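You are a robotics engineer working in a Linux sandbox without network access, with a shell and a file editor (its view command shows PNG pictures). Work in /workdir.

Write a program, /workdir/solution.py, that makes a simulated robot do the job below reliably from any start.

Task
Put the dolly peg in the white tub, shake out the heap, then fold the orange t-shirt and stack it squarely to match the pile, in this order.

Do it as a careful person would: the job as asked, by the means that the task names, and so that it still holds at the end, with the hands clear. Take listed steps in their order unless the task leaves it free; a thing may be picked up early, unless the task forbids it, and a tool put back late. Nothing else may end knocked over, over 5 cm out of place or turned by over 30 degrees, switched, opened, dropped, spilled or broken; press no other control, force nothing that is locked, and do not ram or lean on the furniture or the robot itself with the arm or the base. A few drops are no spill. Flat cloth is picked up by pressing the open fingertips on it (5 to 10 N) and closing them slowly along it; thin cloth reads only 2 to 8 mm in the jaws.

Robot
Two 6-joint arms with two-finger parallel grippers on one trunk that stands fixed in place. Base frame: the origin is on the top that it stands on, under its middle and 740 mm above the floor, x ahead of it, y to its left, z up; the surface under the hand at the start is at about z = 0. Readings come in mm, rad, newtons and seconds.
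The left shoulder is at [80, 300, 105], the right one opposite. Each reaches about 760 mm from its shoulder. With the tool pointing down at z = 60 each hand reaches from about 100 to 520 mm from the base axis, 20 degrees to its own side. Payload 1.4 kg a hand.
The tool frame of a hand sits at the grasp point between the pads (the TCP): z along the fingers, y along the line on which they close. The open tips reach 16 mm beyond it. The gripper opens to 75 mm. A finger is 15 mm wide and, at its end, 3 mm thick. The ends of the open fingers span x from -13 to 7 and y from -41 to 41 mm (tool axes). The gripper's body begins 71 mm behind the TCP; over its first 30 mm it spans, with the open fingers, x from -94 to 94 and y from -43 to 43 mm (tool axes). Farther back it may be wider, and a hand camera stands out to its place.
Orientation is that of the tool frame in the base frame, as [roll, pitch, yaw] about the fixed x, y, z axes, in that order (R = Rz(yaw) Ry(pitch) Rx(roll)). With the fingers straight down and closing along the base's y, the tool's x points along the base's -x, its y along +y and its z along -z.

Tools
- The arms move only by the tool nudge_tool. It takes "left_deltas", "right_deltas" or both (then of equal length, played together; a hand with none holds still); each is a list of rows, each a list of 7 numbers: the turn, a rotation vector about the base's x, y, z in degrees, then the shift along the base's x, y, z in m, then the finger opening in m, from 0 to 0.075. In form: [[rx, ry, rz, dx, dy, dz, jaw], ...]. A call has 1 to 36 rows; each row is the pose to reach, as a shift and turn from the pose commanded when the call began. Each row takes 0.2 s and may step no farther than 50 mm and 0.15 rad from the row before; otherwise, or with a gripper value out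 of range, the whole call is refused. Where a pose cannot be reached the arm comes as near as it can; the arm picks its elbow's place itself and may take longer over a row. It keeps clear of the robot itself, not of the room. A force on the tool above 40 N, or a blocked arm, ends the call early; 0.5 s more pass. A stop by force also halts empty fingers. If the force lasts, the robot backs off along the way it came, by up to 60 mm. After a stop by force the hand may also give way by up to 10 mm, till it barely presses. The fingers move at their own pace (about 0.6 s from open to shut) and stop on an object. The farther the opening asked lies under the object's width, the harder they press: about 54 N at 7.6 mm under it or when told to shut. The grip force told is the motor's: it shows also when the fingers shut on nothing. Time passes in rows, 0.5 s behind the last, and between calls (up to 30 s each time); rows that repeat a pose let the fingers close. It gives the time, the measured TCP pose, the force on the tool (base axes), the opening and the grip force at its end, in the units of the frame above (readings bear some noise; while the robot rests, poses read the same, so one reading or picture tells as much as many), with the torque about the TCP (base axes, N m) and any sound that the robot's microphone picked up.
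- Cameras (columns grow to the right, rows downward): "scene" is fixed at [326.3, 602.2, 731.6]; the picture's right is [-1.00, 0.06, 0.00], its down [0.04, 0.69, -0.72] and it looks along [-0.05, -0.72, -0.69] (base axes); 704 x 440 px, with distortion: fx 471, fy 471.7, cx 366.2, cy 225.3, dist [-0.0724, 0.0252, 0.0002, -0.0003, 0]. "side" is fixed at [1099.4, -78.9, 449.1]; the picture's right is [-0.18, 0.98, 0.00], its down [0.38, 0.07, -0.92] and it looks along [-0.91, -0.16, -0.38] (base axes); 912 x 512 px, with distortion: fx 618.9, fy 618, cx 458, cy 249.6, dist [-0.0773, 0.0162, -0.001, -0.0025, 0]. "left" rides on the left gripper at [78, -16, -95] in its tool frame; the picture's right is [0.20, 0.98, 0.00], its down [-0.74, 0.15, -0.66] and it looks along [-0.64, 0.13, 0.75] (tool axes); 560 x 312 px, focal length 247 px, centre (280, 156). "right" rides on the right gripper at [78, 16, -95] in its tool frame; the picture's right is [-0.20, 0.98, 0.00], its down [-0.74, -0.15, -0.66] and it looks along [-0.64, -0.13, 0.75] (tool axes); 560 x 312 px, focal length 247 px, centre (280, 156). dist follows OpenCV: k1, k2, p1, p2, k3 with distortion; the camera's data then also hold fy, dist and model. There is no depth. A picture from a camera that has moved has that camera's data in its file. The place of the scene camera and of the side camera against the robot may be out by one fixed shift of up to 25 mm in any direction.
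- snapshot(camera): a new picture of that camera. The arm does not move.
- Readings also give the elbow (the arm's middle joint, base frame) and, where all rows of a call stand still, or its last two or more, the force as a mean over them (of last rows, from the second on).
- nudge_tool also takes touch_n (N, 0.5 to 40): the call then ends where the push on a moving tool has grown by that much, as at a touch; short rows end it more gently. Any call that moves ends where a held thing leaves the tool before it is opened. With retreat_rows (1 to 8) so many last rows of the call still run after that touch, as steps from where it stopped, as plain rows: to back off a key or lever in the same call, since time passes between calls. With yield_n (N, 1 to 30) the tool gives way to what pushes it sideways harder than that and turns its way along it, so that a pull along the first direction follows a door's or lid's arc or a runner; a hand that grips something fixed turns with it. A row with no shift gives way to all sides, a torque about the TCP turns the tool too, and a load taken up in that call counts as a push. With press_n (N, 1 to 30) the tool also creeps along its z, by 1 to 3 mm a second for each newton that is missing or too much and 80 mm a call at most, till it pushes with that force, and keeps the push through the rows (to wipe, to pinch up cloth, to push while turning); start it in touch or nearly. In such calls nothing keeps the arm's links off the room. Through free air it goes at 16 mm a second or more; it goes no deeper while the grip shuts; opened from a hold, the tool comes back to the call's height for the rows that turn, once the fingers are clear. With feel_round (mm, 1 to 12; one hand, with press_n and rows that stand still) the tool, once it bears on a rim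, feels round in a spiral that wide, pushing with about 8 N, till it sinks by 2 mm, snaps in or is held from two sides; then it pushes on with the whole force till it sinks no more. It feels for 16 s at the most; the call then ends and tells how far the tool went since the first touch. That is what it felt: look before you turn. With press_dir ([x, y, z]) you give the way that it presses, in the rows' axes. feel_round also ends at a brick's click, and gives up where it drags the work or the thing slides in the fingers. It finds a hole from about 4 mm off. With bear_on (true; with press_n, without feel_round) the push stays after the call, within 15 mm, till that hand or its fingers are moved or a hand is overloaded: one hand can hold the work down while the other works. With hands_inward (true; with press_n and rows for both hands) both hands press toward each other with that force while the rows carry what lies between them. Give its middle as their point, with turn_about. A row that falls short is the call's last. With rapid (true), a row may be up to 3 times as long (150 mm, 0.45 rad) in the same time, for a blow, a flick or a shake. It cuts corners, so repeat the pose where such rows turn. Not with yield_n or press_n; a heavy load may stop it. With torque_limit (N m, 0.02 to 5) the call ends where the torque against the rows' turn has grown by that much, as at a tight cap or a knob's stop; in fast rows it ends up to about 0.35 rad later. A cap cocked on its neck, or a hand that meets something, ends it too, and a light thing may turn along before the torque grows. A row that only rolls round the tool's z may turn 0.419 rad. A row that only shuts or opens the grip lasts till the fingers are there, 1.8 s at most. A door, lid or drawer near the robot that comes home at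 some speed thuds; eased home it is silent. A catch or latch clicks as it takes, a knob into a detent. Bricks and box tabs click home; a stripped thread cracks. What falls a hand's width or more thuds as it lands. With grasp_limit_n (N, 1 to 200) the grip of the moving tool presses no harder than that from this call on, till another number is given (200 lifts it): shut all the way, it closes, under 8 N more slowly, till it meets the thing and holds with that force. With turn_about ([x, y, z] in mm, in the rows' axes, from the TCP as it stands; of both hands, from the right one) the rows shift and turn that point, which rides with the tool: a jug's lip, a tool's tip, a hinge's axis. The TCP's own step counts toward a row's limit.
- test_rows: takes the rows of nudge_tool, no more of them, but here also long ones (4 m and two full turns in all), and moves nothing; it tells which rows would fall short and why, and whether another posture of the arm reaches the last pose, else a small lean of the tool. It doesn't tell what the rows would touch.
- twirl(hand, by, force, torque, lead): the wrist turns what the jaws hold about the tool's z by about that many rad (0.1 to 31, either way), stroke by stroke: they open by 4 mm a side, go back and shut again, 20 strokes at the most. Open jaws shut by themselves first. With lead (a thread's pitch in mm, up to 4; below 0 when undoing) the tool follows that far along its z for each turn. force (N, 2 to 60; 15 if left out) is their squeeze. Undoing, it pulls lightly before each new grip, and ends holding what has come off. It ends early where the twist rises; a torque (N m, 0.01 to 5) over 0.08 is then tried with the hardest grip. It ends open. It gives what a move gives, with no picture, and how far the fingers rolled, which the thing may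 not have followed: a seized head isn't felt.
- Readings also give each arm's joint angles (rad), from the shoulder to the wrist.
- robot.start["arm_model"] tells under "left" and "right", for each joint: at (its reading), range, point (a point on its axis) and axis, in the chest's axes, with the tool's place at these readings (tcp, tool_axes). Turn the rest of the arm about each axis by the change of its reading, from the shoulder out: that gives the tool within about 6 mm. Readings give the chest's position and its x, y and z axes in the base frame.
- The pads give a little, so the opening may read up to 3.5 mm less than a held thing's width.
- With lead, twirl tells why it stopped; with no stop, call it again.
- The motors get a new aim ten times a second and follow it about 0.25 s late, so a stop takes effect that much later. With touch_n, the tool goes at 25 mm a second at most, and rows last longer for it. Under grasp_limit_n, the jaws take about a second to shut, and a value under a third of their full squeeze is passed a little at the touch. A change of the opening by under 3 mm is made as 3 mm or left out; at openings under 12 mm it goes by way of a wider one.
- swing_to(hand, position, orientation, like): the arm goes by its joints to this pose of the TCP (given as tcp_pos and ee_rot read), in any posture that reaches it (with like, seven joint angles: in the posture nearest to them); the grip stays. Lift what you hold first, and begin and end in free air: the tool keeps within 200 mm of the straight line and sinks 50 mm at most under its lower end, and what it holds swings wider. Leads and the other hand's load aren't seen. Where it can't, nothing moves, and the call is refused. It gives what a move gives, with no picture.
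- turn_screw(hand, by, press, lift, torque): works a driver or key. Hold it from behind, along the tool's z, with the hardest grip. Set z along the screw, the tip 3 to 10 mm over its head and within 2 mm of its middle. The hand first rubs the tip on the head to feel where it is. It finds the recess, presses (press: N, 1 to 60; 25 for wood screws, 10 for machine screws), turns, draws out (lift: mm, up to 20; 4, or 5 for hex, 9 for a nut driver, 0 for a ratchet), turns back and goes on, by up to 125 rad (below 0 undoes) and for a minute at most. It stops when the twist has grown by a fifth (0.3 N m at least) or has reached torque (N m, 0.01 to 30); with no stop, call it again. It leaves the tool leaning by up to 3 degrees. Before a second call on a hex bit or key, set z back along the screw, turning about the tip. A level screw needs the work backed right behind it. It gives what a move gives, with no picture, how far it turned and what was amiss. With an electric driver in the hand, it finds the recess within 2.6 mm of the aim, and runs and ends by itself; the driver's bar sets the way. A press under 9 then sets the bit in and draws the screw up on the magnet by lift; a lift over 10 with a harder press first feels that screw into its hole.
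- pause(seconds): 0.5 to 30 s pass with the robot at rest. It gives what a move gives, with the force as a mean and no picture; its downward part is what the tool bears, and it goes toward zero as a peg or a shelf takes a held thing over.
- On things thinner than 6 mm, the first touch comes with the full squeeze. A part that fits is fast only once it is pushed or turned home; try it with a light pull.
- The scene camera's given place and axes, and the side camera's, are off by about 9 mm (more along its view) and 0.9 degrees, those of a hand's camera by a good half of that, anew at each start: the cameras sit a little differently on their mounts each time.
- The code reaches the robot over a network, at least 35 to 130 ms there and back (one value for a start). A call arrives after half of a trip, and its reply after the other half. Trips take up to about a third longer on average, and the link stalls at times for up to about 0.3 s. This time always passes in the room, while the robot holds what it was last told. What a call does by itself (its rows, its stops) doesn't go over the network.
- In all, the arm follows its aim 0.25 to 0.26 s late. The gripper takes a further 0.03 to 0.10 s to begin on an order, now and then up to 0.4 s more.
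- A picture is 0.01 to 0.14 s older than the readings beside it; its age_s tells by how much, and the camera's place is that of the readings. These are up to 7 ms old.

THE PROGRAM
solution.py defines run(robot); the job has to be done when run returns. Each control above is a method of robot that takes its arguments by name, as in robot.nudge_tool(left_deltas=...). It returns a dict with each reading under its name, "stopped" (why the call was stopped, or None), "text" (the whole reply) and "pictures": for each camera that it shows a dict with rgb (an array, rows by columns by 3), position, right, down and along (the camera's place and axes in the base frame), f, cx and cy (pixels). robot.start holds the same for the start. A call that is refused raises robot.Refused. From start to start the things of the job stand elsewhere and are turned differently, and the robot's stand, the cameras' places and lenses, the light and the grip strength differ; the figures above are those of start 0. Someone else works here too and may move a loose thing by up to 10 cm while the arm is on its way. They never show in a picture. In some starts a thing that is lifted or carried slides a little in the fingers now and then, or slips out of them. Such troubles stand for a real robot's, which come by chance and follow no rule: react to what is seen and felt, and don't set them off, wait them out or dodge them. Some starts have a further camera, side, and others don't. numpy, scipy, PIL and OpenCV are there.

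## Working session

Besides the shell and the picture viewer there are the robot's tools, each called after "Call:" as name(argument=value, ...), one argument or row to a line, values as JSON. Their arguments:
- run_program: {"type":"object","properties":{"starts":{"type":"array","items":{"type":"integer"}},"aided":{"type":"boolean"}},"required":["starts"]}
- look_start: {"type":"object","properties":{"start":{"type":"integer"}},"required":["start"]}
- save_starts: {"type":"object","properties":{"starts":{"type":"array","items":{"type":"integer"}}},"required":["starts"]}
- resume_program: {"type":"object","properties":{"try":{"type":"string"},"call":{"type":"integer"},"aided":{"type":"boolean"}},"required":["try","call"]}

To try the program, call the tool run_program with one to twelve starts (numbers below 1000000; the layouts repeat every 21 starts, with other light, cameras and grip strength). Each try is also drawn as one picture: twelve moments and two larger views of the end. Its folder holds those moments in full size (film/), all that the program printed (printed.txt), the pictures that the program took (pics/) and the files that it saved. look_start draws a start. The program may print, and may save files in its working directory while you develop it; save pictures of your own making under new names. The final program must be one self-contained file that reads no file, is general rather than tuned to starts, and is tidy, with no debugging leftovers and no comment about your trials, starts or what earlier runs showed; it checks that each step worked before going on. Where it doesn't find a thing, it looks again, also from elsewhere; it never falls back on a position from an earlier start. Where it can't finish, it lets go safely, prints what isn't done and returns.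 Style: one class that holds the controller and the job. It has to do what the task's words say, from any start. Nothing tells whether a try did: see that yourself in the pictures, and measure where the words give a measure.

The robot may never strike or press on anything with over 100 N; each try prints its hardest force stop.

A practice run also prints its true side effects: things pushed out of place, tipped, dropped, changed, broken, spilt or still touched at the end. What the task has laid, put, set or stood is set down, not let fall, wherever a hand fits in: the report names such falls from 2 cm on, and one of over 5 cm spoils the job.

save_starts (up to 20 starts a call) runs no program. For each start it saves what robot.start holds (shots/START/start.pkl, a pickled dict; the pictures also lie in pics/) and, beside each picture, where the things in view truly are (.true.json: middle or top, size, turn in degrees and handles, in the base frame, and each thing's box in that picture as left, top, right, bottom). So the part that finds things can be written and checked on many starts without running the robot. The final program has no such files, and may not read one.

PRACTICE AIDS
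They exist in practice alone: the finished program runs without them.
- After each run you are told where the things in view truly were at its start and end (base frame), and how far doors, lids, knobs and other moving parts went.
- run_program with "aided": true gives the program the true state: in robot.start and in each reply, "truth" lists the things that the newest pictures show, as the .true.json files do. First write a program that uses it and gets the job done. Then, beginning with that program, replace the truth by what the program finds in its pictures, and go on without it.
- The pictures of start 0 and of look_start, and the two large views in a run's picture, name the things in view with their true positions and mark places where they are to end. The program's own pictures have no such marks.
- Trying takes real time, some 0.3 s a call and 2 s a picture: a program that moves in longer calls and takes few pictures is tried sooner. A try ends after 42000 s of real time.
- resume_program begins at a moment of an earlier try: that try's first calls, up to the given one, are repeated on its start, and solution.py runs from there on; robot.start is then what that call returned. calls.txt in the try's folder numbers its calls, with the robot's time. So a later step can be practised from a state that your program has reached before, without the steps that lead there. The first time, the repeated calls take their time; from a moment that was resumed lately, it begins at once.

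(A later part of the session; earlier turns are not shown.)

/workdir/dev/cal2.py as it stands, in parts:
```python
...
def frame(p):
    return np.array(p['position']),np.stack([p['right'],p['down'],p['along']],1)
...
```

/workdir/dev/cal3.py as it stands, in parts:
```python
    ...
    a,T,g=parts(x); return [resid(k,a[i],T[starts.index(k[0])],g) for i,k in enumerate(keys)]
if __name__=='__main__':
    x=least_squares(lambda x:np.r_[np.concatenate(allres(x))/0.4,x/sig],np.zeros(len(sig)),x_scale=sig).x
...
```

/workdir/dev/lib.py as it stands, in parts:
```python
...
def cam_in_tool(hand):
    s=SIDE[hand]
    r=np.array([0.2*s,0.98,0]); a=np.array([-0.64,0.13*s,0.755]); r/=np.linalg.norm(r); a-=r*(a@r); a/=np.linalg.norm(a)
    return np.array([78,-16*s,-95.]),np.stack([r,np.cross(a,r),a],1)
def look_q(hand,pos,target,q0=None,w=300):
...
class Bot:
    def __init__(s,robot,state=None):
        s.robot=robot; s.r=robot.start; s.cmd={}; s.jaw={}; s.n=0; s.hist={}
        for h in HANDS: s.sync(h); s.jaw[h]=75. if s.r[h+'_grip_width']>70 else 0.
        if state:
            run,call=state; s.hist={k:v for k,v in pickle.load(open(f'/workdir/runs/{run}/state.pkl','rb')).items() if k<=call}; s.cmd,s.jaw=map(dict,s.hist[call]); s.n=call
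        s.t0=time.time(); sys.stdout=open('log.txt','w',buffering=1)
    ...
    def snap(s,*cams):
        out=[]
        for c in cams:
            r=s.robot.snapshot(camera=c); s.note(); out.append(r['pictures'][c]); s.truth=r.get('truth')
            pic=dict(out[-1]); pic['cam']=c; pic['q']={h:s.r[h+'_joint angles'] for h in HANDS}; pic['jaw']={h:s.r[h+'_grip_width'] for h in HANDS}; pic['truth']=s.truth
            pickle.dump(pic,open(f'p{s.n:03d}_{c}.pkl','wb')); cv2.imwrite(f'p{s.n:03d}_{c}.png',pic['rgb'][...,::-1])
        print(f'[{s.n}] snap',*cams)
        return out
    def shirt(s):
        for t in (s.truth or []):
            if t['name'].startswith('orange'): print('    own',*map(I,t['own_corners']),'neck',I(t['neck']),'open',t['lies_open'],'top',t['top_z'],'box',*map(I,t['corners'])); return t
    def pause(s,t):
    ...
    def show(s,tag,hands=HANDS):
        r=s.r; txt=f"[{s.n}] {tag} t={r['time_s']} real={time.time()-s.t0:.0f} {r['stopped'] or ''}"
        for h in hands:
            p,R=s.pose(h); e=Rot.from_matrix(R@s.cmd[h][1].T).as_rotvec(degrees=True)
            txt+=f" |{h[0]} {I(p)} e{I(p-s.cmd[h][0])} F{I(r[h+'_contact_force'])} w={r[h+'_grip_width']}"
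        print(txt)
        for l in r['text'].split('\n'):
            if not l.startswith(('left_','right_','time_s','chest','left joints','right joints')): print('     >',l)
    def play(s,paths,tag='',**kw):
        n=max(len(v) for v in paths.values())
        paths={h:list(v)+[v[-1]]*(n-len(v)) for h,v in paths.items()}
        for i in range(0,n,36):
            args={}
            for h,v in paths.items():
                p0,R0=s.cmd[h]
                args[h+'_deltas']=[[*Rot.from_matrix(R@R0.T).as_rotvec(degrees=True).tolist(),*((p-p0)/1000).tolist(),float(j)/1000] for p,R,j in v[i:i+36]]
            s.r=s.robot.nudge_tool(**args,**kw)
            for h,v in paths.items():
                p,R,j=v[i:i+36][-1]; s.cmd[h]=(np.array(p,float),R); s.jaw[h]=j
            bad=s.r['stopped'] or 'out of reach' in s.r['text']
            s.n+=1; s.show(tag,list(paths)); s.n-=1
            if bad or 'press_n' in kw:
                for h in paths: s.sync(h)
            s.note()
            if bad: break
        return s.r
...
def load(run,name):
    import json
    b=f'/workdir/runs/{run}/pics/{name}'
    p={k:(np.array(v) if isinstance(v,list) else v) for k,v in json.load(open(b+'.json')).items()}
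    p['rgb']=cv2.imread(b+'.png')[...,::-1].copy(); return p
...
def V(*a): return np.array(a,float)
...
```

View /workdir/view/a.png

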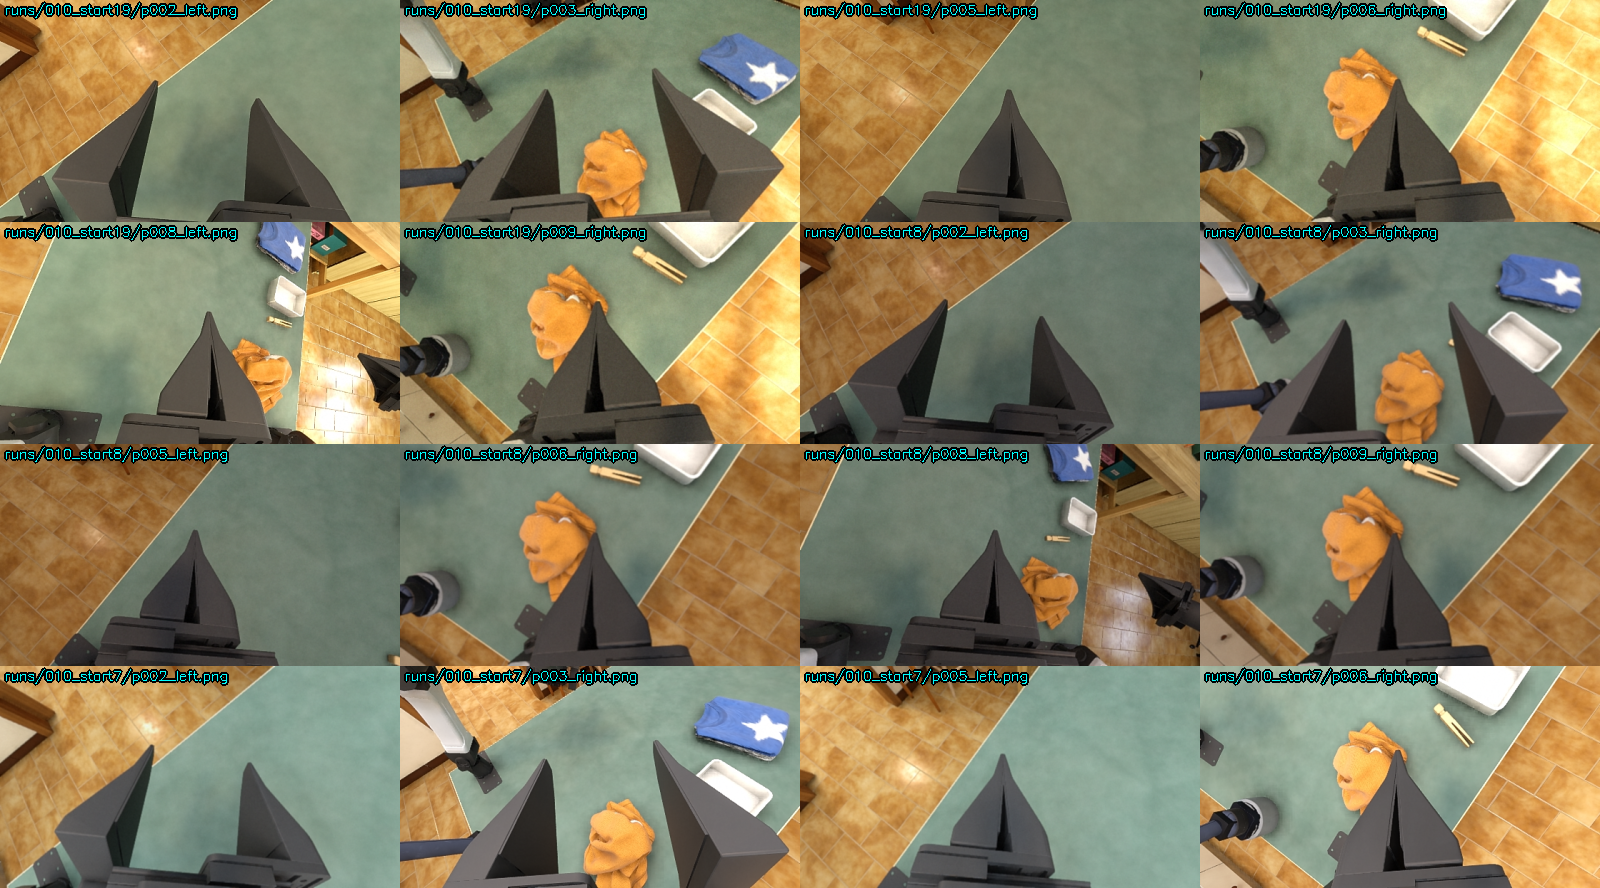

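```bash
mkdir -p /workdir/src; cd /workdir; cat > src/00_head.py <<'EOF'
"""Peg into the tub, then shake out, fold and stack the t-shirt. Units are mm and rad."""
import cv2
import numpy as np
from scipy.ndimage import map_coordinates
from scipy.optimize import least_squares
from scipy.spatial.transform import Rotation

PI = np.pi
UP = np.array([0.0, 0.0, 1.0])
HANDS = ('left', 'right')
SIDE = {'left': 1, 'right': -1}

# Arm geometry.
BASE_X, BASE_Y, SHOULDER_R, SHOULDER_Z = 60.0, 300.0, 20.0, 105.0
UPPER_ARM, FOREARM, BEND, WRIST, HAND, HAND_OFFSET = 264.0, 252.3, 0.2402, 74.4, 165.9, 44.0
LOW = np.array([-2.583, -1.535, 0.035, -1.535, 0.035, -2.059])
HIGH = np.array([3.019, 2.059, 3.054, 1.535, 3.106, 2.059])
FRICTION = np.radians([0.4, 0.8, 0.95, 0.4, 1.0, 0.9])
TIP = 16.0
BODY = np.array([[94, y, z] for y in (-30, 30) for z in (-107, -83)]
                + [[x, y, -71] for x in (-94, 20) for y in (-43, 43)]
                + [[-94, y, -240] for y in (-35, 35)], float)

# Hand cameras.
FOCAL, CENTRE = 247.0, np.array([280.0, 156.0])
APEX = np.array([6.0, 0.0, TIP])

# The table top: roughly its right, left and near edges, and the grid of its map.
TABLE = np.array([-415.0, 398.0, -55.0])
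CELL, ORIGIN, GRID = 2.0, np.array([0.0, -420.0]), (420, 500)


class Job:
    """The controller of the two arms and the job that they do."""

    def __init__(self, robot):
        self.robot, self.state = robot, robot.start
        self.error = {h: np.zeros(12) for h in HANDS}
        self.table = np.append(TABLE, 0.0)
        self.command = {h: self.reading(h) for h in HANDS}
        self.goal = {h: self.reading(h) for h in HANDS}
        self.lead = {h: np.zeros(6) for h in HANDS}
        self.jaw = {h: 75.0 for h in HANDS}
        self.fingers = {}
        self.done = []
EOF
cat > src/10_kin.py <<'EOF'

    # ---- Kinematics ----

    @staticmethod
    def forward(hand, q):
        """Tool position and axes for joint angles (any number of sets)."""
        s, q = SIDE[hand], np.asarray(q, float)
        yaw, fore, lean = -s * q[..., 0], q[..., 1] + q[..., 2] - BEND, q[..., 1:4].sum(-1)
        r = SHOULDER_R + UPPER_ARM * np.sin(q[..., 1]) + FOREARM * np.sin(fore) + WRIST * np.sin(lean)
        z = SHOULDER_Z + UPPER_ARM * np.cos(q[..., 1]) + FOREARM * np.cos(fore) + WRIST * np.cos(lean)
        axes = Job.euler('ZYX', yaw, lean, s * (PI / 2 - q[..., 4])) @ Job.euler('ZYX', -s * q[..., 5], 0, 0)
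        wrist = np.stack([BASE_X + r * np.cos(yaw), s * BASE_Y + r * np.sin(yaw), z], -1)
        return wrist + axes @ [HAND_OFFSET, 0, HAND], axes

    @staticmethod
    def inverse(hand, point, axes):
        """Joint angles for tool poses, and how far each stays from the limits."""
        s = SIDE[hand]
        w = point - axes @ [HAND_OFFSET, 0, HAND] - [BASE_X, s * BASE_Y, SHOULDER_Z]
        yaw = np.arctan2(w[..., 1], w[..., 0])
        cos, sin = np.cos(yaw)[..., None], np.sin(yaw)[..., None]
        ahead = cos * axes[..., 0, :] + sin * axes[..., 1, :]
        across = cos * axes[..., 1, :] - sin * axes[..., 0, :]
        lean = (np.arctan2(ahead[..., 2], axes[..., 2, 2]) + PI / 4) % (2 * PI) - PI / 4
        r = np.hypot(w[..., 0], w[..., 1]) - SHOULDER_R - WRIST * np.sin(lean)
        z = w[..., 2] - WRIST * np.cos(lean)
        stretch = (r * r + z * z - UPPER_ARM ** 2 - FOREARM ** 2) / (2 * UPPER_ARM * FOREARM)
        elbow = np.arccos(np.clip(stretch, -1, 1))
        shoulder = np.arctan2(r, z) - np.arctan2(FOREARM * np.sin(elbow), UPPER_ARM + FOREARM * np.cos(elbow))
        q = np.stack([-s * yaw, shoulder, elbow + BEND, lean - shoulder - elbow - BEND,
                      PI / 2 + s * np.arcsin(np.clip(across[..., 2], -1, 1)),
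                      -s * np.arctan2(across[..., 0], across[..., 1])], -1)
        bent = np.where(stretch > 1, 10 * (1 - stretch), elbow) - 0.2
        return q, np.minimum(np.minimum(q - LOW, HIGH - q).min(-1), bent)

    @staticmethod
    def euler(order, *angles):
        angles = np.stack(np.broadcast_arrays(*angles), -1)
        return Rotation.from_euler(order, angles.reshape(-1, 3)).as_matrix().reshape(angles.shape + (3,))

    @staticmethod
    def tool(heading, pitch=0.0, roll=0.0):
        """Fingers down with the camera toward heading; pitch points them away from the camera."""
        return Job.euler('ZYX', heading + PI, PI - pitch, roll)

    @staticmethod
    def unit(angle):
        return np.array([np.cos(angle), np.sin(angle)])

    @staticmethod
    def heading(vector):
        return np.arctan2(vector[1], vector[0])

    def jacobian(self, hand, q):
        return (self.forward(hand, q + 1e-4 * np.eye(6))[0] - self.forward(hand, q)[0]).T / 1e-4

    def posture(self, hand, point, wanted, near=None, keep=0.2, floor=10.0):
        """Joint angles that reach a point with the tool as near as may be to the wanted axes."""
        point, rng = np.asarray(point, float), np.random.default_rng(0)

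        def cost(axes):
            q, margin = self.inverse(hand, point, axes)
            lowest = (point[2] + axes[:, 2] @ BODY.T).min(1)
            total = ((axes - wanted) ** 2).sum((1, 2)) + 100 * np.maximum(0.1 - margin, 0)
            total += 0.3 * np.maximum(floor - lowest, 0)
            return total if near is None else total + keep * ((q - near) ** 2).sum(1)

        tries = wanted[None]
        if near is not None or cost(tries)[0] > 0:
            tries = np.concatenate([tries, Rotation.random(4000, random_state=1).as_matrix()])
            for spread in (0.25, 0.1, 0.04, 0.015):
                best = tries[np.argsort(cost(tries))[:3]]
                turns = Rotation.from_rotvec(rng.normal(0, spread, (500, 3))).as_matrix()
                tries = np.concatenate([best, (turns[:, None] @ best).reshape(-1, 3, 3)])
        q, margin = self.inverse(hand, point, tries[cost(tries).argmin()])
        if margin < 0:
            raise RuntimeError(f'the {hand} hand does not reach {np.round(point)}')
        return q
EOF
cat > dev/design.py <<'EOF'
import sys; sys.path.insert(0,'/workdir/dev')
exec(open('/workdir/src/00_head.py').read()+open('/workdir/src/10_kin.py').read())
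from lib import look_q,cam_in_tool,V
np.set_printoptions(precision=2,suppress=True,linewidth=200)
J=Job; h='right'; s=-1; t,C0=cam_in_tool(h)
def cam(q,x):
    p,R=J.forward(h,q+x[:6]); return p+R@(t+x[9:12]),R@Rotation.from_rotvec(x[6:9]).as_matrix()@C0
def proj(q,x,P):
    c,C=cam(q,x); d=(P-c)@C; return CENTRE+FOCAL*d[...,:2]/d[...,2:],d[...,2]
sig=np.r_[.012,.01,.012,.03,.03,.03,[.006]*3,1.5,1.5,4,8,8,8,.01]
def lines(x):
    T=TABLE+x[12:15]; u=np.linspace(0,1,120)[:,None]; Y=J.euler('ZYX',x[15],0,0)
    return [(V(*a,0)*(1-u)+V(*b,0)*u)@Y.T for a,b in (((110,T[0]),(1100,T[0])),((110,T[1]),(1100,T[1])),((T[2],-400),(T[2],400)))]
def info(q):
    x0=np.zeros(16); rows=[]
    for li,P in enumerate(lines(x0)):
        uv,z=proj(q,x0,P); ok=(z>50)&(uv[:,0]>15)&(uv[:,0]<545)&(uv[:,1]>15)&(uv[:,1]<297)&~((uv[:,1]>110)&(abs(uv[:,0]-280)<20+(uv[:,1]-110)*0.75))
        if li==2: ok&=(abs(P[:,1])>70)&(abs(abs(P[:,1])-300)>70)
        if ok.sum()<6: continue
        i=np.nonzero(ok)[0]; L=np.linalg.norm(np.diff(uv,axis=0),axis=1)[i[:-1]].sum()
        if L<70: continue
        i=i[[len(i)//6,-1-len(i)//6]]; d=uv[i[1]]-uv[i[0]]; n=V(-d[1],d[0])/np.linalg.norm(d)
        rows.append(np.array([(proj(q,e*1e-2*sig,lines(e*1e-2*sig)[li][i])[0]-uv[i])@n/1e-2 for e in np.eye(16)]).T/1.0)
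    return np.concatenate(rows) if rows else np.zeros((0,16))
def ground(q,x,P):
    uv=proj(q,np.zeros(16),P)[0]; c,C=cam(q,x); d=C@np.r_[(uv-CENTRE)/FOCAL,1]; return c-d*c[2]/d[2]
QS=look_q('right',(330,-190,480),(350,-130,0))
work=[J.posture(J.__new__(J),h,V(*p),J.tool(a)) for p,a in (((300,-150,16),0),((500,-60,16),-1.5),((200,-50,16),-1.5),((450,-270,16),0.2),((400,100,16),-1.5),((700,-200,60),-1.5))]
def outs(x): return np.concatenate([J.forward(h,q+x[:6])[0] for q in work]+[ground(QS,x,V(*p,0))[:2] for p in ((200,-100),(550,-100),(400,100),(700,-200))])
G=np.array([(outs(e*1e-2*sig)-outs(np.zeros(16)))/1e-2 for e in np.eye(16)]).T
rng=np.random.default_rng(0); cand=[]
while len(cand)<500:
    q=rng.uniform([-0.7,-0.5,0.8,0,0.5,-1.85],[1.0,0.8,2.2,1.42,2.6,1.85]); p,R=J.forward(h,q); c,C=cam(q,np.zeros(16))
    if 170<p[2]<480 and -430<p[1]<-150 and 230<p[0]<560 and C[2,2]<-0.72 and (p[2]+R[2]@BODY.T).min()>170: 
        A=info(q)
        if len(A)>=4: cand.append((q,A.T@A))
H=np.eye(16)+info(QS).T@info(QS); score=lambda H:np.sqrt(np.trace(G@np.linalg.solve(H,G.T))/len(G))
print('prior',score(np.eye(16)),score(H)); pick=[]
for k in range(8):
    i=np.argmin([score(H+c[1]) for c in cand]); H=H+cand[i][1]; q=cand[i][0]; pick.append(q); del cand[i]
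    print(k,q,J.forward(h,q)[0].round(),score(H).round(2))
print(np.sqrt(np.diag(G@np.linalg.solve(H,G.T))).round(1)); print(QS,look_q('left',(330,290,480),(350,230,0)))
EOF
python3 dev/design.py
```

```text
prior 12.939763626512178 5.5576878989358285
0 [ 0.31 -0.08  1.77  1.32  1.22  0.49] [ 266. -154.  171.] 4.15
1 [ 0.29  0.14  1.48  1.41  1.71 -0.67] [ 359. -262.  177.] 3.49
2 [-0.41 -0.31  2.01  1.28  0.51  1.82] [ 328. -237.  267.] 3.02
3 [ 0.89 -0.49  2.14  1.16  2.6  -1.7 ] [ 308. -257.  262.] 2.75
4 [-0.17 -0.2   1.91  1.39  1.25  1.66] [ 303. -245.  172.] 2.65
5 [ 0.59  0.55  0.9   1.24  2.34 -1.84] [ 536. -157.  278.] 2.59
6 [ 0.14 -0.46  1.99  1.31  1.8  -1.78] [ 289. -348.  198.] 2.51
7 [-0.09 -0.33  1.55  1.39  0.58  1.81] [ 293. -159.  388.] 2.47
[1.5 2.1 1.  1.9 3.3 1.2 2.  1.5 1.  1.1 2.9 1.1 3.  2.6 1.3 0.9 4.8 1.3 2.  1.5 2.2 3.8 3.2 3.1 2.3 4.9]
[-0.06 -0.2   1.45  1.45  0.81  1.98] [-0.44 -0.3   1.56  1.45  0.79  1.98]
```

```bash
cd /workdir; cat > dev/design2.py <<'EOF'
import sys; sys.path.insert(0,'/workdir/dev')
exec(open('/workdir/src/00_head.py').read()+open('/workdir/src/10_kin.py').read())
from lib import look_q,cam_in_tool,V
np.set_printoptions(precision=2,suppress=True,linewidth=200)
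J=Job
def cam(h,q):
    t,C0=cam_in_tool(h); p,R=J.forward(h,q); return p+R@t,R@C0
def balls(h,q):
    s=SIDE[h]; d=V(np.cos(q[0]),-s*np.sin(q[0]),0); e=lambda a:d*np.sin(a)+UP*np.cos(a)
    a=V(60,300*s,105)+20*d; b=a+264*e(q[1]); c=b+252*e(q[1]+q[2]-BEND); w=c+74*e(q[1:4].sum()); p,R=J.forward(h,q)
    arm=[(x+(y-x)*u,45) for x,y in((a*[1,1,0],a),(a,b),(b,c),(c,w)) for u in np.linspace(0,1,6)]
    hand=[(p+R@V(*o),r) for o,r in(((0,0,-10),20),((0,0,-50),45),((-45,0,-90),55),((45,0,-95),55),((-44,0,-150),45))]
    return arm,hand
def clear(c,P,B):
    d=P-c; L=np.linalg.norm(d,axis=1); d=d/L[:,None]; ok=np.ones(len(P),bool)
    for b,r in B:
        t=d@(b-c); ok&=(t<0)|((b-c)@(b-c)-t*t>r*r)
    return ok
def seen(h,q,P):
    c,C=cam(h,q); d=(P-c)@C; uv=CENTRE+FOCAL*d[:,:2]/d[:,2:]
    ok=(d[:,2]>50)&(uv[:,0]>15)&(uv[:,0]<545)&(uv[:,1]>12)&(uv[:,1]<297)&~((uv[:,1]>112)&(abs(uv[:,0]-280)<16+(uv[:,1]-112)*0.68))
    r=np.linalg.norm(P-c,axis=1); res=r*r/c[2]*(d[:,2]/r)/247
    return np.where(ok&clear(c,P,balls(h,q)[0]),res,9)
def best(P,seed):
    rng=np.random.default_rng(seed)
    def cost(x):
        q={'left':x[:6],'right':x[6:]}; B={h:sum(balls(h,q[h]),[]) for h in HANDS}; r=[]; pen=0
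        for h,o in(HANDS,HANDS[::-1]):
            r.append(np.where(clear(cam(h,q[h])[0],P,B[o]),seen(h,q[h],P),9)); p=J.forward(h,q[h])[0]
            pen+=100*np.maximum(LOW+[.1,.1,.6,.1,.1,.12]-q[h],0).sum()+100*np.maximum(q[h]-HIGH+.12,0).sum()+0.1*max(0,200-p[2])+0.1*max(0,200-p[0])+0.1*max(0,abs(p[1])-450)
        pen+=0.1*max(0,100-min(np.linalg.norm(a-b)-r1-r2 for a,r1 in B['left'][12:] for b,r2 in B['right'][12:]))
        r=np.min(r,0); return r.mean()+pen,r
    x=np.r_[[-0.44,-0.3,1.56,1.4,0.79,1.9],[-0.06,-0.2,1.45,1.4,0.81,1.9]]
    if seed%2: x[:6]=[0.3,-0.3,1.5,1.3,1.4,0]
    if seed&2: x[6:]=[0.3,-0.3,1.5,1.3,1.4,0]
    c=cost(x)[0]
    for k in range(3500):
        y=x+rng.normal(0,rng.choice([0.3,0.1,0.03]),12)*(rng.random(12)<0.35); d=cost(y)[0]
        if d<c: x,c=y,d
    r=cost(x)[1]; print(round(c,2),'unseen',(r>8).mean().round(3),x[:6],x[6:],cam('left',x[:6])[0].round(),cam('right',x[6:])[0].round(),P[r>8][:6,:2].tolist())
P=np.array([(x,y,0.) for x in range(120,641,26) for y in range(-280,331,30) if not(x<170 and abs(y)>180)])
for s in range(4): best(P,s)
EOF
python3 dev/design2.py
```

```text
2.51 unseen 0.007 [-0.39 -0.36  1.64  1.32  0.69  1.94] [ 0.08 -0.07  1.52  1.4   0.57  1.91] [306. 269. 478.] [ 346. -157.  453.] [[432.0, -280.0], [458.0, -280.0], [458.0, 320.0]]
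2.42 unseen 0.007 [ 0.63 -0.19  1.68  1.42  1.42 -0.1 ] [ 0.18 -0.14  1.54  1.41  0.67  1.94] [152. 215. 275.] [ 315. -128.  453.] [[276.0, 320.0], [302.0, 320.0], [328.0, 320.0]]
2.6 unseen 0.005 [-0.33 -0.04  1.55  1.37  0.66  1.76] [ 0.53 -0.14  1.64  1.36  1.26  0.  ] [380. 276. 428.] [ 166. -195.  278.] [[302.0, -280.0], [640.0, -40.0]]
2.93 unseen 0.085 [ 0.47 -0.21  1.74  1.41  1.75 -0.98] [ 0.39 -0.14  1.54  1.3   0.92  0.34] [243. 323. 293.] [ 172. -159.  332.] [[172.0, 260.0], [172.0, 290.0], [172.0, 320.0], [198.0, 260.0], [198.0, 290.0], [198.0, 320.0]]
```

```bash
cd /workdir; python3 - <<'EOF'
import re
s=open('src/00_head.py').read()
s=s.replace('''APEX = np.array([6.0, 0.0, TIP])
''','''APEX = np.array([6.0, 0.0, TIP])

# Postures from which a hand's camera overlooks the table; both arms share those for calibration.
SURVEY = {'left': [-0.39, -0.36, 1.64, 1.32, 0.69, 1.92], 'right': [0.08, -0.07, 1.52, 1.4, 0.57, 1.9]}
CALIBRATION = [[0.29, 0.10, 1.45, 1.40, 1.71, -0.67], [0.89, -0.49, 2.14, 1.16, 2.60, -1.70],
               [0.55, 0.55, 0.90, 1.24, 2.34, -1.84], [0.27, -0.15, 1.72, 1.32, 1.22, 0.49],
               [-0.17, -0.26, 1.86, 1.39, 1.25, 1.66], [-0.41, -0.31, 2.01, 1.28, 0.51, 1.82]]
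''')
open('src/00_head.py','w').write(s)
EOF
cat > src/20_motion.py <<'EOF'

    # ---- Motion ----

    def reading(self, hand):
        return np.delete(np.array(self.state[hand + '_joint angles'], float), 2)

    def joints(self, hand):
        return self.reading(hand) + self.error[hand][:6]

    def place(self, hand):
        """Where the tool is."""
        return self.forward(hand, self.joints(hand))[0]

    def aim(self, hand):
        """The pose that the tool was last sent to."""
        return self.forward(hand, self.goal[hand])

    def width(self, hand):
        return self.state[hand + '_grip_width']

    def send(self, commands, jaws, **options):
        """Plays rows of joint commands and openings; false where the robot cut them short."""
        rows = {}
        for hand, q in commands.items():
            points, axes = self.forward(hand, np.vstack([self.command[hand], q]))
            turns = Rotation.from_matrix(axes @ axes[0].T)
            steps = np.linalg.norm(np.diff(points, axis=0), axis=1)
            if steps.max() > 49.5 or (turns[1:] * turns[:-1].inv()).magnitude().max() > 0.148:
                options['rapid'] = True
            rows[hand + '_deltas'] = np.c_[turns[1:].as_rotvec(degrees=True), (points[1:] - points[0]) / 1000,
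                                           np.asarray(jaws[hand]) / 1000].tolist()
        self.state = self.robot.nudge_tool(**rows, **options)
        whole = not self.state['stopped'] and 'out of reach' not in self.state['text']
        for hand, q in commands.items():
            self.command[hand] = q[-1] if whole else self.reading(hand)
            self.jaw[hand] = jaws[hand][-1]
            if not whole:
                self.goal[hand], self.lead[hand] = self.joints(hand), np.zeros(6)
        return whole

    def move(self, ways, jaws=None, step=30.0, hold=0, rows=1):
        """Leads the hands together through their postures, commanding ahead of the joints' friction."""
        paths = {h: [self.goal[h]] for h in ways}
        for leg in zip(*(np.reshape(way, (-1, 6)) for way in ways.values())):
            count = rows
            for hand, q in zip(ways, leg):
                points, axes = self.forward(hand, np.linspace(paths[hand][-1], q, 9))
                turn = Rotation.from_matrix(axes[1:] @ axes[:-1].transpose(0, 2, 1)).magnitude().max()
                shift = np.linalg.norm(np.diff(points, axis=0), axis=1).max()
                count = max(count, int(np.ceil(8 * shift / step)), int(np.ceil(8 * turn / min(0.1 + step / 400, 0.33))))
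            for hand, q in zip(ways, leg):
                paths[hand] += list(np.linspace(paths[hand][-1], q, count + 1)[1:])
        commands, openings = {}, {}
        for hand, path in paths.items():
            jaw = (jaws or {}).get(hand, self.jaw[hand])
            openings[hand] = [*np.linspace(self.jaw[hand], jaw, len(path))[1:], *[jaw] * hold]
            commands[hand] = []
            for q in path[1:] + path[-1:] * hold:
                self.lead[hand] = np.clip(self.lead[hand] + 3 * (q - self.goal[hand]), -FRICTION, FRICTION)
                self.goal[hand] = q
                commands[hand].append(self.joint_command(hand))
        for first in range(0, len(commands[hand]), 36):
            part = slice(first, first + 36)
            if not self.send({h: commands[h][part] for h in ways}, {h: openings[h][part] for h in ways}):
                return False
        return True

    def joint_command(self, hand):
        q = self.goal[hand] - self.error[hand][:6] + self.lead[hand]
        return np.clip(q, LOW + [0, 0, BEND + 0.05, 0, 0, 0] + 0.01, HIGH - 0.01)

    def settle(self, hands, within=3.0):
        """Takes out what friction has left of the way to the goal."""
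        hands = [h for h in hands if np.linalg.norm(self.place(h) - self.aim(h)[0]) > within]
        for hand in hands:
            miss, pull = self.goal[hand] - self.joints(hand), self.command[hand] - self.reading(hand)
            ahead = np.sign(miss) * np.clip(pull * np.sign(miss), FRICTION, 2 * FRICTION)
            self.lead[hand] = np.where(abs(miss) < 0.003, pull - miss, ahead)
        if hands:
            self.send({h: [self.joint_command(h)] for h in hands}, {h: [self.jaw[h]] for h in hands})

    def shifted(self, hand, shift):
        """The posture of the last goal with the tool moved by a shift."""
        point, axes = self.aim(hand)
        return self.posture(hand, point + shift, axes)
EOF
cat > src/30_vision.py <<'EOF'

    # ---- Cameras ----

    def view(self, hand):
        picture = self.robot.snapshot(camera=hand)['pictures'][hand]
        rgb = cv2.GaussianBlur(picture['rgb'].astype(np.float32), (0, 0), 0.7)
        return {'hand': hand, 'rgb': rgb, 'reading': self.reading(hand), 'shut': self.width(hand) < 10}

    @staticmethod
    def mount(hand, error):
        """Place and axes (right, down, along) of a hand's camera in the tool frame."""
        s = SIDE[hand]
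        axes = Job.euler('ZYX', PI / 2 - s * 0.2043, 0, 0) @ Job.euler('ZYX', 0, 0, -0.7168)
        return np.array([78, -16 * s, -95]) + error[9:12], Rotation.from_rotvec(error[6:9]).as_matrix() @ axes

    def camera(self, hand, reading, error):
        point, axes = self.forward(hand, reading + error[:6])
        shift, turn = self.mount(hand, error)
        return point + axes @ shift, axes @ turn

    def eye(self, view):
        return self.camera(view['hand'], view['reading'], self.error[view['hand']])

    def project(self, view, points):
        centre, axes = self.eye(view)
        seen = (points - centre) @ axes
        pixels = CENTRE + FOCAL * seen[..., :2] / np.maximum(seen[..., 2:], 1)
        return np.where(seen[..., 2:] > 1, pixels, -1e4)

    @staticmethod
    def tint(rgb, plus, minus):
        return (rgb[..., plus] - rgb[..., minus]) / (rgb.sum(-1) + 30)

    def table_edges(self, view):
        """Two points (edge number, column, row) of each table edge that a view shows."""
        green, red = self.tint(view['rgb'], 1, 0), view['rgb'][..., 0]
        level, across, found = np.median(green[green > 0.02]), np.arange(-36, 36, 0.5), []
        (right, left, near), rng = TABLE, np.random.default_rng(0)
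        for edge, (first, last, outward) in enumerate((((near, right, 0), (1100, right, 0), (0, -1, 0)),
                                                       ((near, left, 0), (1100, left, 0), (0, 1, 0)),
                                                       ((near, right, 0), (near, left, 0), (-1, 0, 0)))):
            points = np.linspace(first, last, 200)
            pixels = self.project(view, points)
            inside = (abs(pixels - CENTRE) < CENTRE + 25).all(1)
            if inside.sum() < 5:
                continue
            start, end = pixels[inside][[0, -1]]
            along = (end - start) / np.linalg.norm(end - start)
            normal = np.array([-along[1], along[0]])
            normal *= np.sign(normal @ (self.project(view, points[inside][0] + outward) - start))
            steps = []
            for s in np.arange(0, np.linalg.norm(end - start), 4):
                scan = (start + s * along + across[:, None] * normal - 0.5).T[::-1]
                g, r = (map_coordinates(layer, scan, order=1, cval=np.nan) for layer in (green, red))
                for j in 12 + np.nonzero((g[12:-13] > 0.35 * level) & (g[13:-12] <= 0.35 * level))[0]:
                    if (g[j - 11:j - 4].min() > 0.5 * level and g[j + 5:j + 11].max() < -0.02
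                            and r[j:j + 6].max() > r[j - 10:j - 5].mean() + 15):
                        rise = np.clip(np.diff(r[j - 4:j + 5]), 0, None) ** 2
                        steps.append((s, np.average(across[j - 4:j + 4] + 0.25, weights=rise)))
            if len(steps) < 12:
                continue
            s, off = np.array(steps).T
            pairs = [p for p in rng.choice(len(s), (60, 2)) if abs(s[p[0]] - s[p[1]]) > 15]
            fits = [abs(off - np.polyval(np.polyfit(s[p], off[p], 1), s)) < 1 for p in pairs]
            good = max(fits, key=np.sum, default=s < 0)
            if good.sum() >= 12:
                line = np.polyfit(s[good], off[good], 1)
                for at in s[good].mean() + s[good].std() * np.array([-1, 1]):
                    found.append((edge, *(start + at * along + np.polyval(line, at) * normal)))
        return found

    def find_fingers(self, hand, views):
        """Keeps the outline of the shut fingers, which are dark in every view; gives their tip's pixel."""
        light = np.median([np.maximum(self.tint(v['rgb'], 1, 0) * 12, self.tint(v['rgb'], 0, 2) * 4)
                           for v in views], 0)
        _, labels = cv2.connectedComponents(cv2.morphologyEx(np.uint8(light < 0.45), cv2.MORPH_OPEN, np.ones((2, 2))))
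        mask = labels == labels[280, 280]
        rows, columns = np.nonzero(mask[100:, 250:310])
        top = rows < rows.min() + 3
        self.fingers[hand] = cv2.dilate(np.uint8(mask), np.ones((9, 9))) > 0
        return np.array([250.5 + columns[top].mean(), 100.0 + rows.min()])

    def calibrate(self):
        """Finds the joints' offsets and the cameras' seats from the table's edges and the fingertips."""
        views = []
        self.move({h: self.shifted(h, 120 * UP) for h in HANDS}, dict.fromkeys(HANDS, 0.0), step=60)
        for postures in [dict.fromkeys(HANDS, q) for q in CALIBRATION] + [SURVEY]:
            self.move(postures, step=90, hold=3)
            views += [self.view(h) for h in HANDS]
        self.fit_calibration(views)

    def fit_calibration(self, views):
        tips, seen = {}, {}
        for hand in HANDS:
            own = [v for v in views if v['hand'] == hand]
            tips[hand] = self.find_fingers(hand, own)
            seen[hand] = np.array([[*v['reading'], *e] for v in own for e in self.table_edges(v)]).reshape(-1, 9)
        spread = np.r_[np.tile([0.012, 0.01, 0.012, 0.03, 0.03, 0.03, 0.006, 0.006, 0.006, 3, 3, 3], 2), 8, 8, 8, 0.01]

        def misses(x):
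            table, turn, out = TABLE + x[24:27], self.euler('ZYX', x[27], 0, 0), []
            anchors = np.array([[0, table[0], 0], [0, table[1], 0], [table[2], 0, 0]]) @ turn.T
            for hand, error in zip(HANDS, x[:24].reshape(2, 12)):
                shift, axes = self.mount(hand, error)
                tip = (APEX - shift) @ axes
                out.append(CENTRE + FOCAL * tip[:2] / tip[2] - tips[hand])
                edge = seen[hand][:, 6].astype(int)
                centre, axes = self.camera(hand, seen[hand][:, :6], error)
                line = np.einsum('nji,nj->ni', axes, np.cross(anchors[edge] - centre, turn.T[edge // 2]))
                out.append(((line[:, :2] * (seen[hand][:, 7:] - CENTRE)).sum(1) + FOCAL * line[:, 2])
                           / np.hypot(line[:, 0], line[:, 1]))
            return np.concatenate(out)

        x = np.zeros(28)
        for scale in (4.0, 0.7):
            x = least_squares(lambda y: np.r_[np.arcsinh(misses(y) / scale) * scale / 0.7, y / spread],
                              x, x_scale=spread).x
        self.error = dict(zip(HANDS, x[:24].reshape(2, 12)))
        self.table = np.append(TABLE + x[24:27], x[27])
        for hand in HANDS:
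            self.goal[hand] = self.command[hand] - self.lead[hand] + self.error[hand][:6]
        return misses(x)
EOF
cat > dev/base.py <<'EOF'
"""development wrapper: builds Job from src/, logs, stores state for resuming"""
import sys,glob,os,time,pickle,copy
sys.path.insert(0,'/workdir/dev')
SRC=''.join(open(f).read() for f in sorted(glob.glob('/workdir/src/*.py')))
exec(compile(SRC,'job','exec'))
np.set_printoptions(precision=2,suppress=True,linewidth=200)
def I(v): return '('+','.join(str(int(round(float(a)))) for a in v)+')'
def V(*a): return np.array(a,float)
def startno(): return int(os.getcwd().split('start')[-1].split('_')[0])
def P(f): return pickle.load(open(f,'rb'))
class Tap:
    """counts and logs the robot's calls"""
    def __init__(s,robot,job): s.r=robot; s.job=job; s.start=robot.start; s.Refused=robot.Refused
    def __getattr__(s,name):
        def call(**kw):
            j=s.job; j.store(); r=getattr(s.r,name)(**kw); j.n+=1; j.truth=r.get('truth') or j.truth
            if name=='snapshot':
                c=kw['camera']; pic=dict(r['pictures'][c]); cv2.imwrite(f'p{j.n:03d}_{c}.png',pic['rgb'][...,::-1])
                pic.update(cam=c,truth=r.get('truth'),error=copy.deepcopy(j.error),reading={h:j.reading(h) for h in HANDS},jaw={h:j.width(h) for h in HANDS}); pickle.dump(pic,open(f'p{j.n:03d}_{c}.pkl','wb'))
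            elif name!='nudge_tool': j.log(f'[{j.n}] {name}',r['text'][:200].replace('\n',' '))
            return r
        return call
class Dev(Job):
    SKIP=('robot','state','out','t0','hist','truth')
    def __init__(s,robot,resume=None):
        s.n=0; s.truth=robot.start.get('truth'); s.t0=time.time(); s.out=open('log.txt','w',buffering=1); s.hist={}; s.fresh=False
        Job.__init__(s,Tap(robot,s))
        if resume:
            s.__dict__.update(P(f'/workdir/runs/{resume[0]}/st{resume[1]:03d}.pkl'))
    def store(s):
        d={k:v for k,v in s.__dict__.items() if k not in s.SKIP}; pickle.dump(d,open(f'st{s.n:03d}.pkl','wb'))
    def log(s,*a): print(*a,file=s.out)
    def send(s,commands,jaws,**o):
        ok=Job.send(s,commands,jaws,**o); r=s.state; f=sys._getframe(1); names=[]
        while f and len(names)<2:
            if f.f_code.co_name not in('move','<dictcomp>','run'): names.append(f.f_code.co_name)
            if f.f_code.co_name=='run': break
            f=f.f_back
        txt=f"[{s.n}] {'<'.join(names)} t={r['time_s']:.0f}/{time.time()-s.t0:.0f} {r['stopped'] or ''}"
        for h in commands: txt+=f" |{h[0]} {I(s.place(h))} e{I(s.place(h)-s.aim(h)[0])} F{I(r[h+'_contact_force'])} w={r[h+'_grip_width']}"
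        s.log(txt)
        for l in r['text'].split('\n'):
            if not l.startswith(('left_','right_','time_s','chest','left joints','right joints')): s.log('     >',l)
        with open('dyn.pkl','ab') as o: pickle.dump((s.n,{h:(s.command[h],s.reading(h),r[h+'_contact_force'],r[h+'_wrist_torque'],s.lead[h]) for h in commands}),o)
        return ok
    def snap(s,*cams):
        for c in cams:
            try: s.robot.snapshot(camera=c)
            except s.robot.Refused: pass
    def shirt(s):
        for t in (s.truth or []):
            if t['name'].startswith('orange'): s.log('    own',*map(I,t['own_corners']),'neck',I(t['neck']),'open',t['lies_open'],'top',t['top_z'],'box',*map(I,t['corners'])); return t
def offline(run,call=None):
    j=Job.__new__(Job); f=sorted(glob.glob(f'/workdir/runs/{run}/st*.pkl'))[-1] if call is None else f'/workdir/runs/{run}/st{call:03d}.pkl'
    j.__dict__.update(P(f)); j.log=print; return j
def asview(f):
    p=P(f); h=p['cam']; return {'hand':h,'rgb':cv2.GaussianBlur(p['rgb'].astype(np.float32),(0,0),0.7),'reading':p['reading'][h],'shut':p['jaw'][h]<10,'truth':p['truth']}
EOF
cat > dev/mock.py <<'EOF'
"""kinematic stand-in for the robot: checks row limits and reach"""
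import sys,os,pickle,runpy,json,glob
sys.path.insert(0,'/workdir/dev')
from base import *
class Refused(Exception): pass
class Mock:
    Refused=Refused
    def __init__(s,k,state=None):
        s.start=P(f'/workdir/shots/{k}/start.pkl'); s.t=0; s.state=state
        s.truth=json.load(open(f'/workdir/shots/{k}/pics/000_scene.true.json'))['things']; s.start['truth']=s.truth
        s.q={h:np.delete(np.array(s.start[h+'_joint angles']),2) for h in HANDS}; s.jaw={h:75. for h in HANDS}
        if state:
            d=P(f'/workdir/runs/{state[0]}/st{state[1]:03d}.pkl'); s.q,s.jaw=dict(d['command']),dict(d['jaw']); s.start.update(s.reply())
    def reply(s):
        r={'stopped':None,'text':'left_','time_s':round(s.t,1),'truth':s.truth}
        for h in HANDS: r.update({h+'_contact_force':[0,0,0],h+'_wrist_torque':[0,0,0],h+'_grip_width':max(s.jaw[h],4),h+'_joint angles':list(np.insert(s.q[h],2,0))})
        return r
    def nudge_tool(s,left_deltas=None,right_deltas=None,rapid=False,**kw):
        k=3 if rapid else 1
        for h,rows in (('left',left_deltas),('right',right_deltas)):
            if rows is None: continue
            assert 1<=len(rows)<=36; a=p0,R0=Job.forward(h,s.q[h])
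            for i,w in enumerate(rows):
                b=(p0+1000*np.array(w[3:6]),Rotation.from_rotvec(w[:3],degrees=True).as_matrix()@R0)
                assert np.linalg.norm(a[0]-b[0])<=50*k and Rotation.from_matrix(a[1]@b[1].T).magnitude()<=0.15*k and 0<=w[6]<=0.075,(h,i,w)
                q,m=Job.inverse(h,*b); assert m>-0.16,(h,i,b[0],q); a=b
                low=min((b[0][2]+b[1][2]@BODY.T).min(),b[0][2]+20)
                if low<3: print('low',h,I(b[0]),round(low),file=sys.stderr)
            s.q[h]=q; s.jaw[h]=1000*rows[-1][6]; n=len(rows)
        s.t+=0.2*n+0.5
        return s.reply()
    def pause(s,seconds): s.t+=seconds; return s.reply()
    def snapshot(s,camera):
        pic=s.start['pictures'].get(camera,s.start['pictures']['left'])
        if s.state and camera in HANDS:
            f=[f for f in sorted(glob.glob(f'/workdir/runs/{s.state[0]}/p*_{camera}.pkl')) if abs(P(f)['reading'][camera]-s.q[camera]).max()<0.08 and int(f.split('/')[-1][1:4])<=s.state[1]]
            if f: pic=P(f[-1])
        return {'pictures':{camera:pic},'truth':s.truth,'stopped':None,'text':''}
if __name__=='__main__':
    state=(sys.argv[2],int(sys.argv[3])) if len(sys.argv)>3 else None
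    for k in sys.argv[1].split(','):
        d=f'/tmp/mock_start{k}'; os.makedirs(d,exist_ok=True); os.chdir(d)
        m=Mock(int(k)%21,state); runpy.run_path('/workdir/solution.py')['run'](m); print('mock ok',k,round(m.t),'s',file=sys.stderr)
EOF
cat > solution.py <<'EOF'
import sys; sys.path.insert(0,'/workdir/dev')
from base import *
def run(robot):
    j=Dev(robot); j.calibrate(); j.log(j.table,*[(np.degrees(e[:9]),e[9:]) for e in j.error.values()])
    # looks and table touches
    j.move({'right':j.posture('right',(480,-270,200),j.tool(0.1,-0.5))},step=90,hold=2); j.view('right')
    j.move({'right':j.posture('right',(600,-240,260),j.tool(-1.5,0,0.5))},step=90,hold=2); j.view('right')
    for pl,pr in (((400,250),(420,-20)),((230,230),(230,-10)),((500,230),(520,-60))):
        T={'left':V(*pl,TIP),'right':V(*pr,TIP)}; R={'left':j.tool(1.57),'right':j.tool(-1.57)}
        j.move({h:j.posture(h,T[h]+130*UP,R[h]) for h in HANDS},step=90)
        j.move({h:j.posture(h,T[h]+50*UP,R[h]) for h in HANDS}); j.settle(HANDS)
        for d in (0,-6,-12,-18): j.move({h:j.posture(h,T[h]+d*UP,R[h]) for h in HANDS},step=20)
        j.move({h:j.posture(h,T[h]+130*UP,R[h]) for h in HANDS},step=45)
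    j.store()
EOF
python3 - <<'EOF'
import sys; sys.path.insert(0,'/workdir/dev')
from base import *
for h in HANDS:
    print(Job.mount(h,np.zeros(12)))
    Q=CALIBRATION+[SURVEY[h]]
    for a,b in zip(Q,Q[1:]):
        p,R=Job.forward(h,np.linspace(a,b,20)); print(h,I(p[-1]),'min z',(p[:,2:]+R[:,2]@BODY.T).min().round(),p[:,2].min().round(),'y',abs(p[:,1]).min().round())
EOF
python3 dev/mock.py 0; tail -5 /tmp/mock_start0/log.txt
```

```text
(array([ 78., -16., -95.]), array([[ 0.2 , -0.74, -0.64],
       [ 0.98,  0.15,  0.13],
       [ 0.  , -0.66,  0.75]]))
left (308,256,264) min z 210.0 196.0 y 256.0
left (542,175,277) min z 210.0 264.0 y 175.0
left (274,161,201) min z 242.0 194.0 y 161.0
left (308,247,198) min z 229.0 198.0 y 161.0
left (328,236,269) min z 219.0 198.0 y 231.0
left (335,246,361) min z 219.0 269.0 y 236.0
(array([ 78.,  16., -95.]), array([[-0.2 , -0.74, -0.64],
       [ 0.98, -0.15, -0.13],
       [ 0.  , -0.66,  0.75]]))
right (308,-256,264) min z 210.0 196.0 y 256.0
right (542,-175,277) min z 210.0 264.0 y 175.0
right (274,-161,201) min z 242.0 194.0 y 161.0
right (308,-247,198) min z 229.0 198.0 y 161.0
right (328,-236,269) min z 219.0 198.0 y 231.0
right (334,-115,338) min z 219.0 269.0 y 115.0
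[46]  t=41/1  |l (497,231,7) e(-3,1,-9) F(0,0,0) w=4 |r (517,-62,5) e(-3,-2,-11) F(0,0,0) w=4
[47]  t=42/1  |l (497,231,1) e(-3,1,-9) F(0,0,0) w=4 |r (517,-62,0) e(-3,-2,-10) F(0,0,0) w=4
[48]  t=43/1  |l (496,231,-5) e(-4,1,-9) F(0,0,0) w=4 |r (517,-62,-7) e(-3,-2,-11) F(0,0,0) w=4
[49]  t=44/1  |l (496,231,-11) e(-4,1,-9) F(0,0,0) w=4 |r (517,-63,-13) e(-3,-3,-11) F(0,0,0) w=4
[50]  t=45/1  |l (501,230,157) e(1,0,11) F(0,0,0) w=4 |r (517,-62,149) e(-3,-2,3) F(0,0,0) w=4mock ok 0 45 s
```

Call:
run_program(
  starts=[1,2,7,19],
  aided=true,
)

```text
start 1: the program ran to its end; ended at 49 s after 48 calls; force stops 0; side effects: none; picture: runs/011_start1/film.png
truly, at the start (base frame, mm): dolly peg middle [451.0, -272.0, 9.0], turned 3.0 degrees; dolly tub top [538.0, -276.0, 4.0], turned 2.0 degrees; orange t-shirt middle [236.0, -197.0, 32.0], its own corners (two of the hem, then the upper outer ends) [[240.0, -276.0, 1.0], [231.0, -204.0, 1.0], [334.0, -148.0, 1.0], [159.0, -252.0, 1.0]], the middle of its top edge [258.0, -113.0, 5.0], 21% lying open; white tub middle [538.0, -276.0, 23.0], turned 2.0 degrees; brass thumb nut middle [500.0, 336.0, -185.0], turned -180.0 degrees; brass thumb nut middle [554.0, 336.0, -185.0], turned -180.0 degrees; fretwork board middle [527.0, 228.0, -190.0], turned 180.0 degrees; brass thumb nut middle [608.0, 336.0, -185.0], turned -180.0 degrees; folded blue t-shirt middle [761.0, -186.0, 31.0], turned 28.0 degrees; folded white t-shirt middle [773.0, -184.0, 10.0], turned 25.0 degrees
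truly, at the end (base frame, mm): dolly peg middle [451.0, -272.0, 9.0], turned 3.0 degrees; dolly tub top [538.0, -276.0, 4.0], turned 2.0 degrees; orange t-shirt middle [236.0, -197.0, 32.0], its own corners (two of the hem, then the upper outer ends) [[240.0, -276.0, 1.0], [231.0, -204.0, 1.0], [334.0, -148.0, 1.0], [159.0, -252.0, 1.0]], the middle of its top edge [258.0, -113.0, 5.0], 21% lying open; white tub middle [538.0, -276.0, 23.0], turned 2.0 degrees; folded blue t-shirt middle [761.0, -186.0, 31.0], turned 28.0 degrees; folded white t-shirt middle [773.0, -184.0, 10.0], turned 25.0 degrees; fretwork board middle [527.0, 228.0, -190.0], turned 180.0 degrees; brass thumb nut middle [500.0, 336.0, -185.0], turned -180.0 degrees; brass thumb nut middle [554.0, 336.0, -185.0], turned -180.0 degrees; brass thumb nut middle [608.0, 336.0, -185.0], turned -180.0 degrees

start 2: the program ran to its end; ended at 46 s after 48 calls; force stops 0; side effects: none; picture: runs/011_start2/film.png
truly, at the start (base frame, mm): dolly peg middle [447.0, -257.0, 9.0], turned -1.0 degrees; dolly tub top [536.0, -271.0, 4.0], turned 1.0 degrees; orange t-shirt middle [254.0, -203.0, 32.0], its own corners (two of the hem, then the upper outer ends) [[250.0, -124.0, 1.0], [259.0, -196.0, 1.0], [156.0, -252.0, 1.0], [331.0, -148.0, 1.0]], the middle of its top edge [232.0, -287.0, 5.0], 21% lying open; white tub middle [536.0, -271.0, 23.0], turned 1.0 degrees; folded blue t-shirt middle [763.0, -242.0, 31.0], turned 20.0 degrees; folded white t-shirt middle [769.0, -239.0, 10.0], turned 17.0 degrees
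truly, at the end (base frame, mm): dolly peg middle [447.0, -257.0, 9.0], turned -1.0 degrees; dolly tub top [536.0, -271.0, 4.0], turned 1.0 degrees; orange t-shirt middle [254.0, -203.0, 32.0], its own corners (two of the hem, then the upper outer ends) [[250.0, -124.0, 1.0], [259.0, -196.0, 1.0], [156.0, -252.0, 1.0], [331.0, -148.0, 1.0]], the middle of its top edge [232.0, -287.0, 5.0], 21% lying open; white tub middle [536.0, -271.0, 23.0], turned 1.0 degrees; folded blue t-shirt middle [763.0, -242.0, 31.0], turned 20.0 degrees; folded white t-shirt middle [769.0, -239.0, 10.0], turned 17.0 degrees

start 7: the program ran to its end; ended at 53 s after 49 calls; force stops 0; side effects: none; picture: runs/011_start7/film.png
truly, at the start (base frame, mm): dolly peg middle [435.0, -298.0, 9.0], turned -18.0 degrees; dolly tub top [536.0, -287.0, 4.0], turned 0.0 degrees; orange t-shirt middle [254.0, -203.0, 32.0], its own corners (two of the hem, then the upper outer ends) [[250.0, -124.0, 1.0], [259.0, -196.0, 1.0], [156.0, -252.0, 1.0], [331.0, -148.0, 1.0]], the middle of its top edge [232.0, -287.0, 5.0], 21% lying open; white tub middle [536.0, -287.0, 23.0], turned 0.0 degrees; folded blue t-shirt middle [745.0, -189.0, 31.0], turned 17.0 degrees; folded white t-shirt middle [749.0, -187.0, 10.0], turned 14.0 degrees
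truly, at the end (base frame, mm): dolly peg middle [435.0, -298.0, 9.0], turned -18.0 degrees; dolly tub top [536.0, -287.0, 4.0], turned 0.0 degrees; orange t-shirt middle [254.0, -203.0, 32.0], its own corners (two of the hem, then the upper outer ends) [[250.0, -124.0, 1.0], [259.0, -196.0, 1.0], [156.0, -252.0, 1.0], [331.0, -148.0, 1.0]], the middle of its top edge [232.0, -287.0, 5.0], 21% lying open; white tub middle [536.0, -287.0, 23.0], turned 0.0 degrees; folded blue t-shirt middle [745.0, -189.0, 31.0], turned 17.0 degrees; folded white t-shirt middle [749.0, -187.0, 10.0], turned 14.0 degrees

start 19: the program ran to its end; ended at 54 s after 49 calls; force stops 0; side effects: none; picture: runs/011_start19/film.png
truly, at the start (base frame, mm): dolly peg middle [450.0, -277.0, 9.0], turned 3.0 degrees; dolly tub top [542.0, -281.0, 4.0], turned -7.0 degrees; orange t-shirt middle [254.0, -203.0, 32.0], its own corners (two of the hem, then the upper outer ends) [[250.0, -124.0, 1.0], [259.0, -196.0, 1.0], [156.0, -252.0, 1.0], [331.0, -148.0, 1.0]], the middle of its top edge [232.0, -287.0, 5.0], 21% lying open; white tub middle [542.0, -281.0, 23.0], turned -7.0 degrees; folded blue t-shirt middle [756.0, -229.0, 31.0], turned -7.0 degrees; folded white t-shirt middle [770.0, -232.0, 10.0], turned -9.0 degrees
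truly, at the end (base frame, mm): dolly peg middle [450.0, -277.0, 9.0], turned 3.0 degrees; dolly tub top [542.0, -281.0, 4.0], turned -7.0 degrees; orange t-shirt middle [254.0, -203.0, 32.0], its own corners (two of the hem, then the upper outer ends) [[250.0, -124.0, 1.0], [259.0, -196.0, 1.0], [156.0, -252.0, 1.0], [331.0, -148.0, 1.0]], the middle of its top edge [232.0, -287.0, 5.0], 21% lying open; white tub middle [542.0, -281.0, 23.0], turned -7.0 degrees; folded blue t-shirt middle [756.0, -229.0, 31.0], turned -7.0 degrees; folded white t-shirt middle [770.0, -232.0, 10.0], turned -9.0 degrees
```

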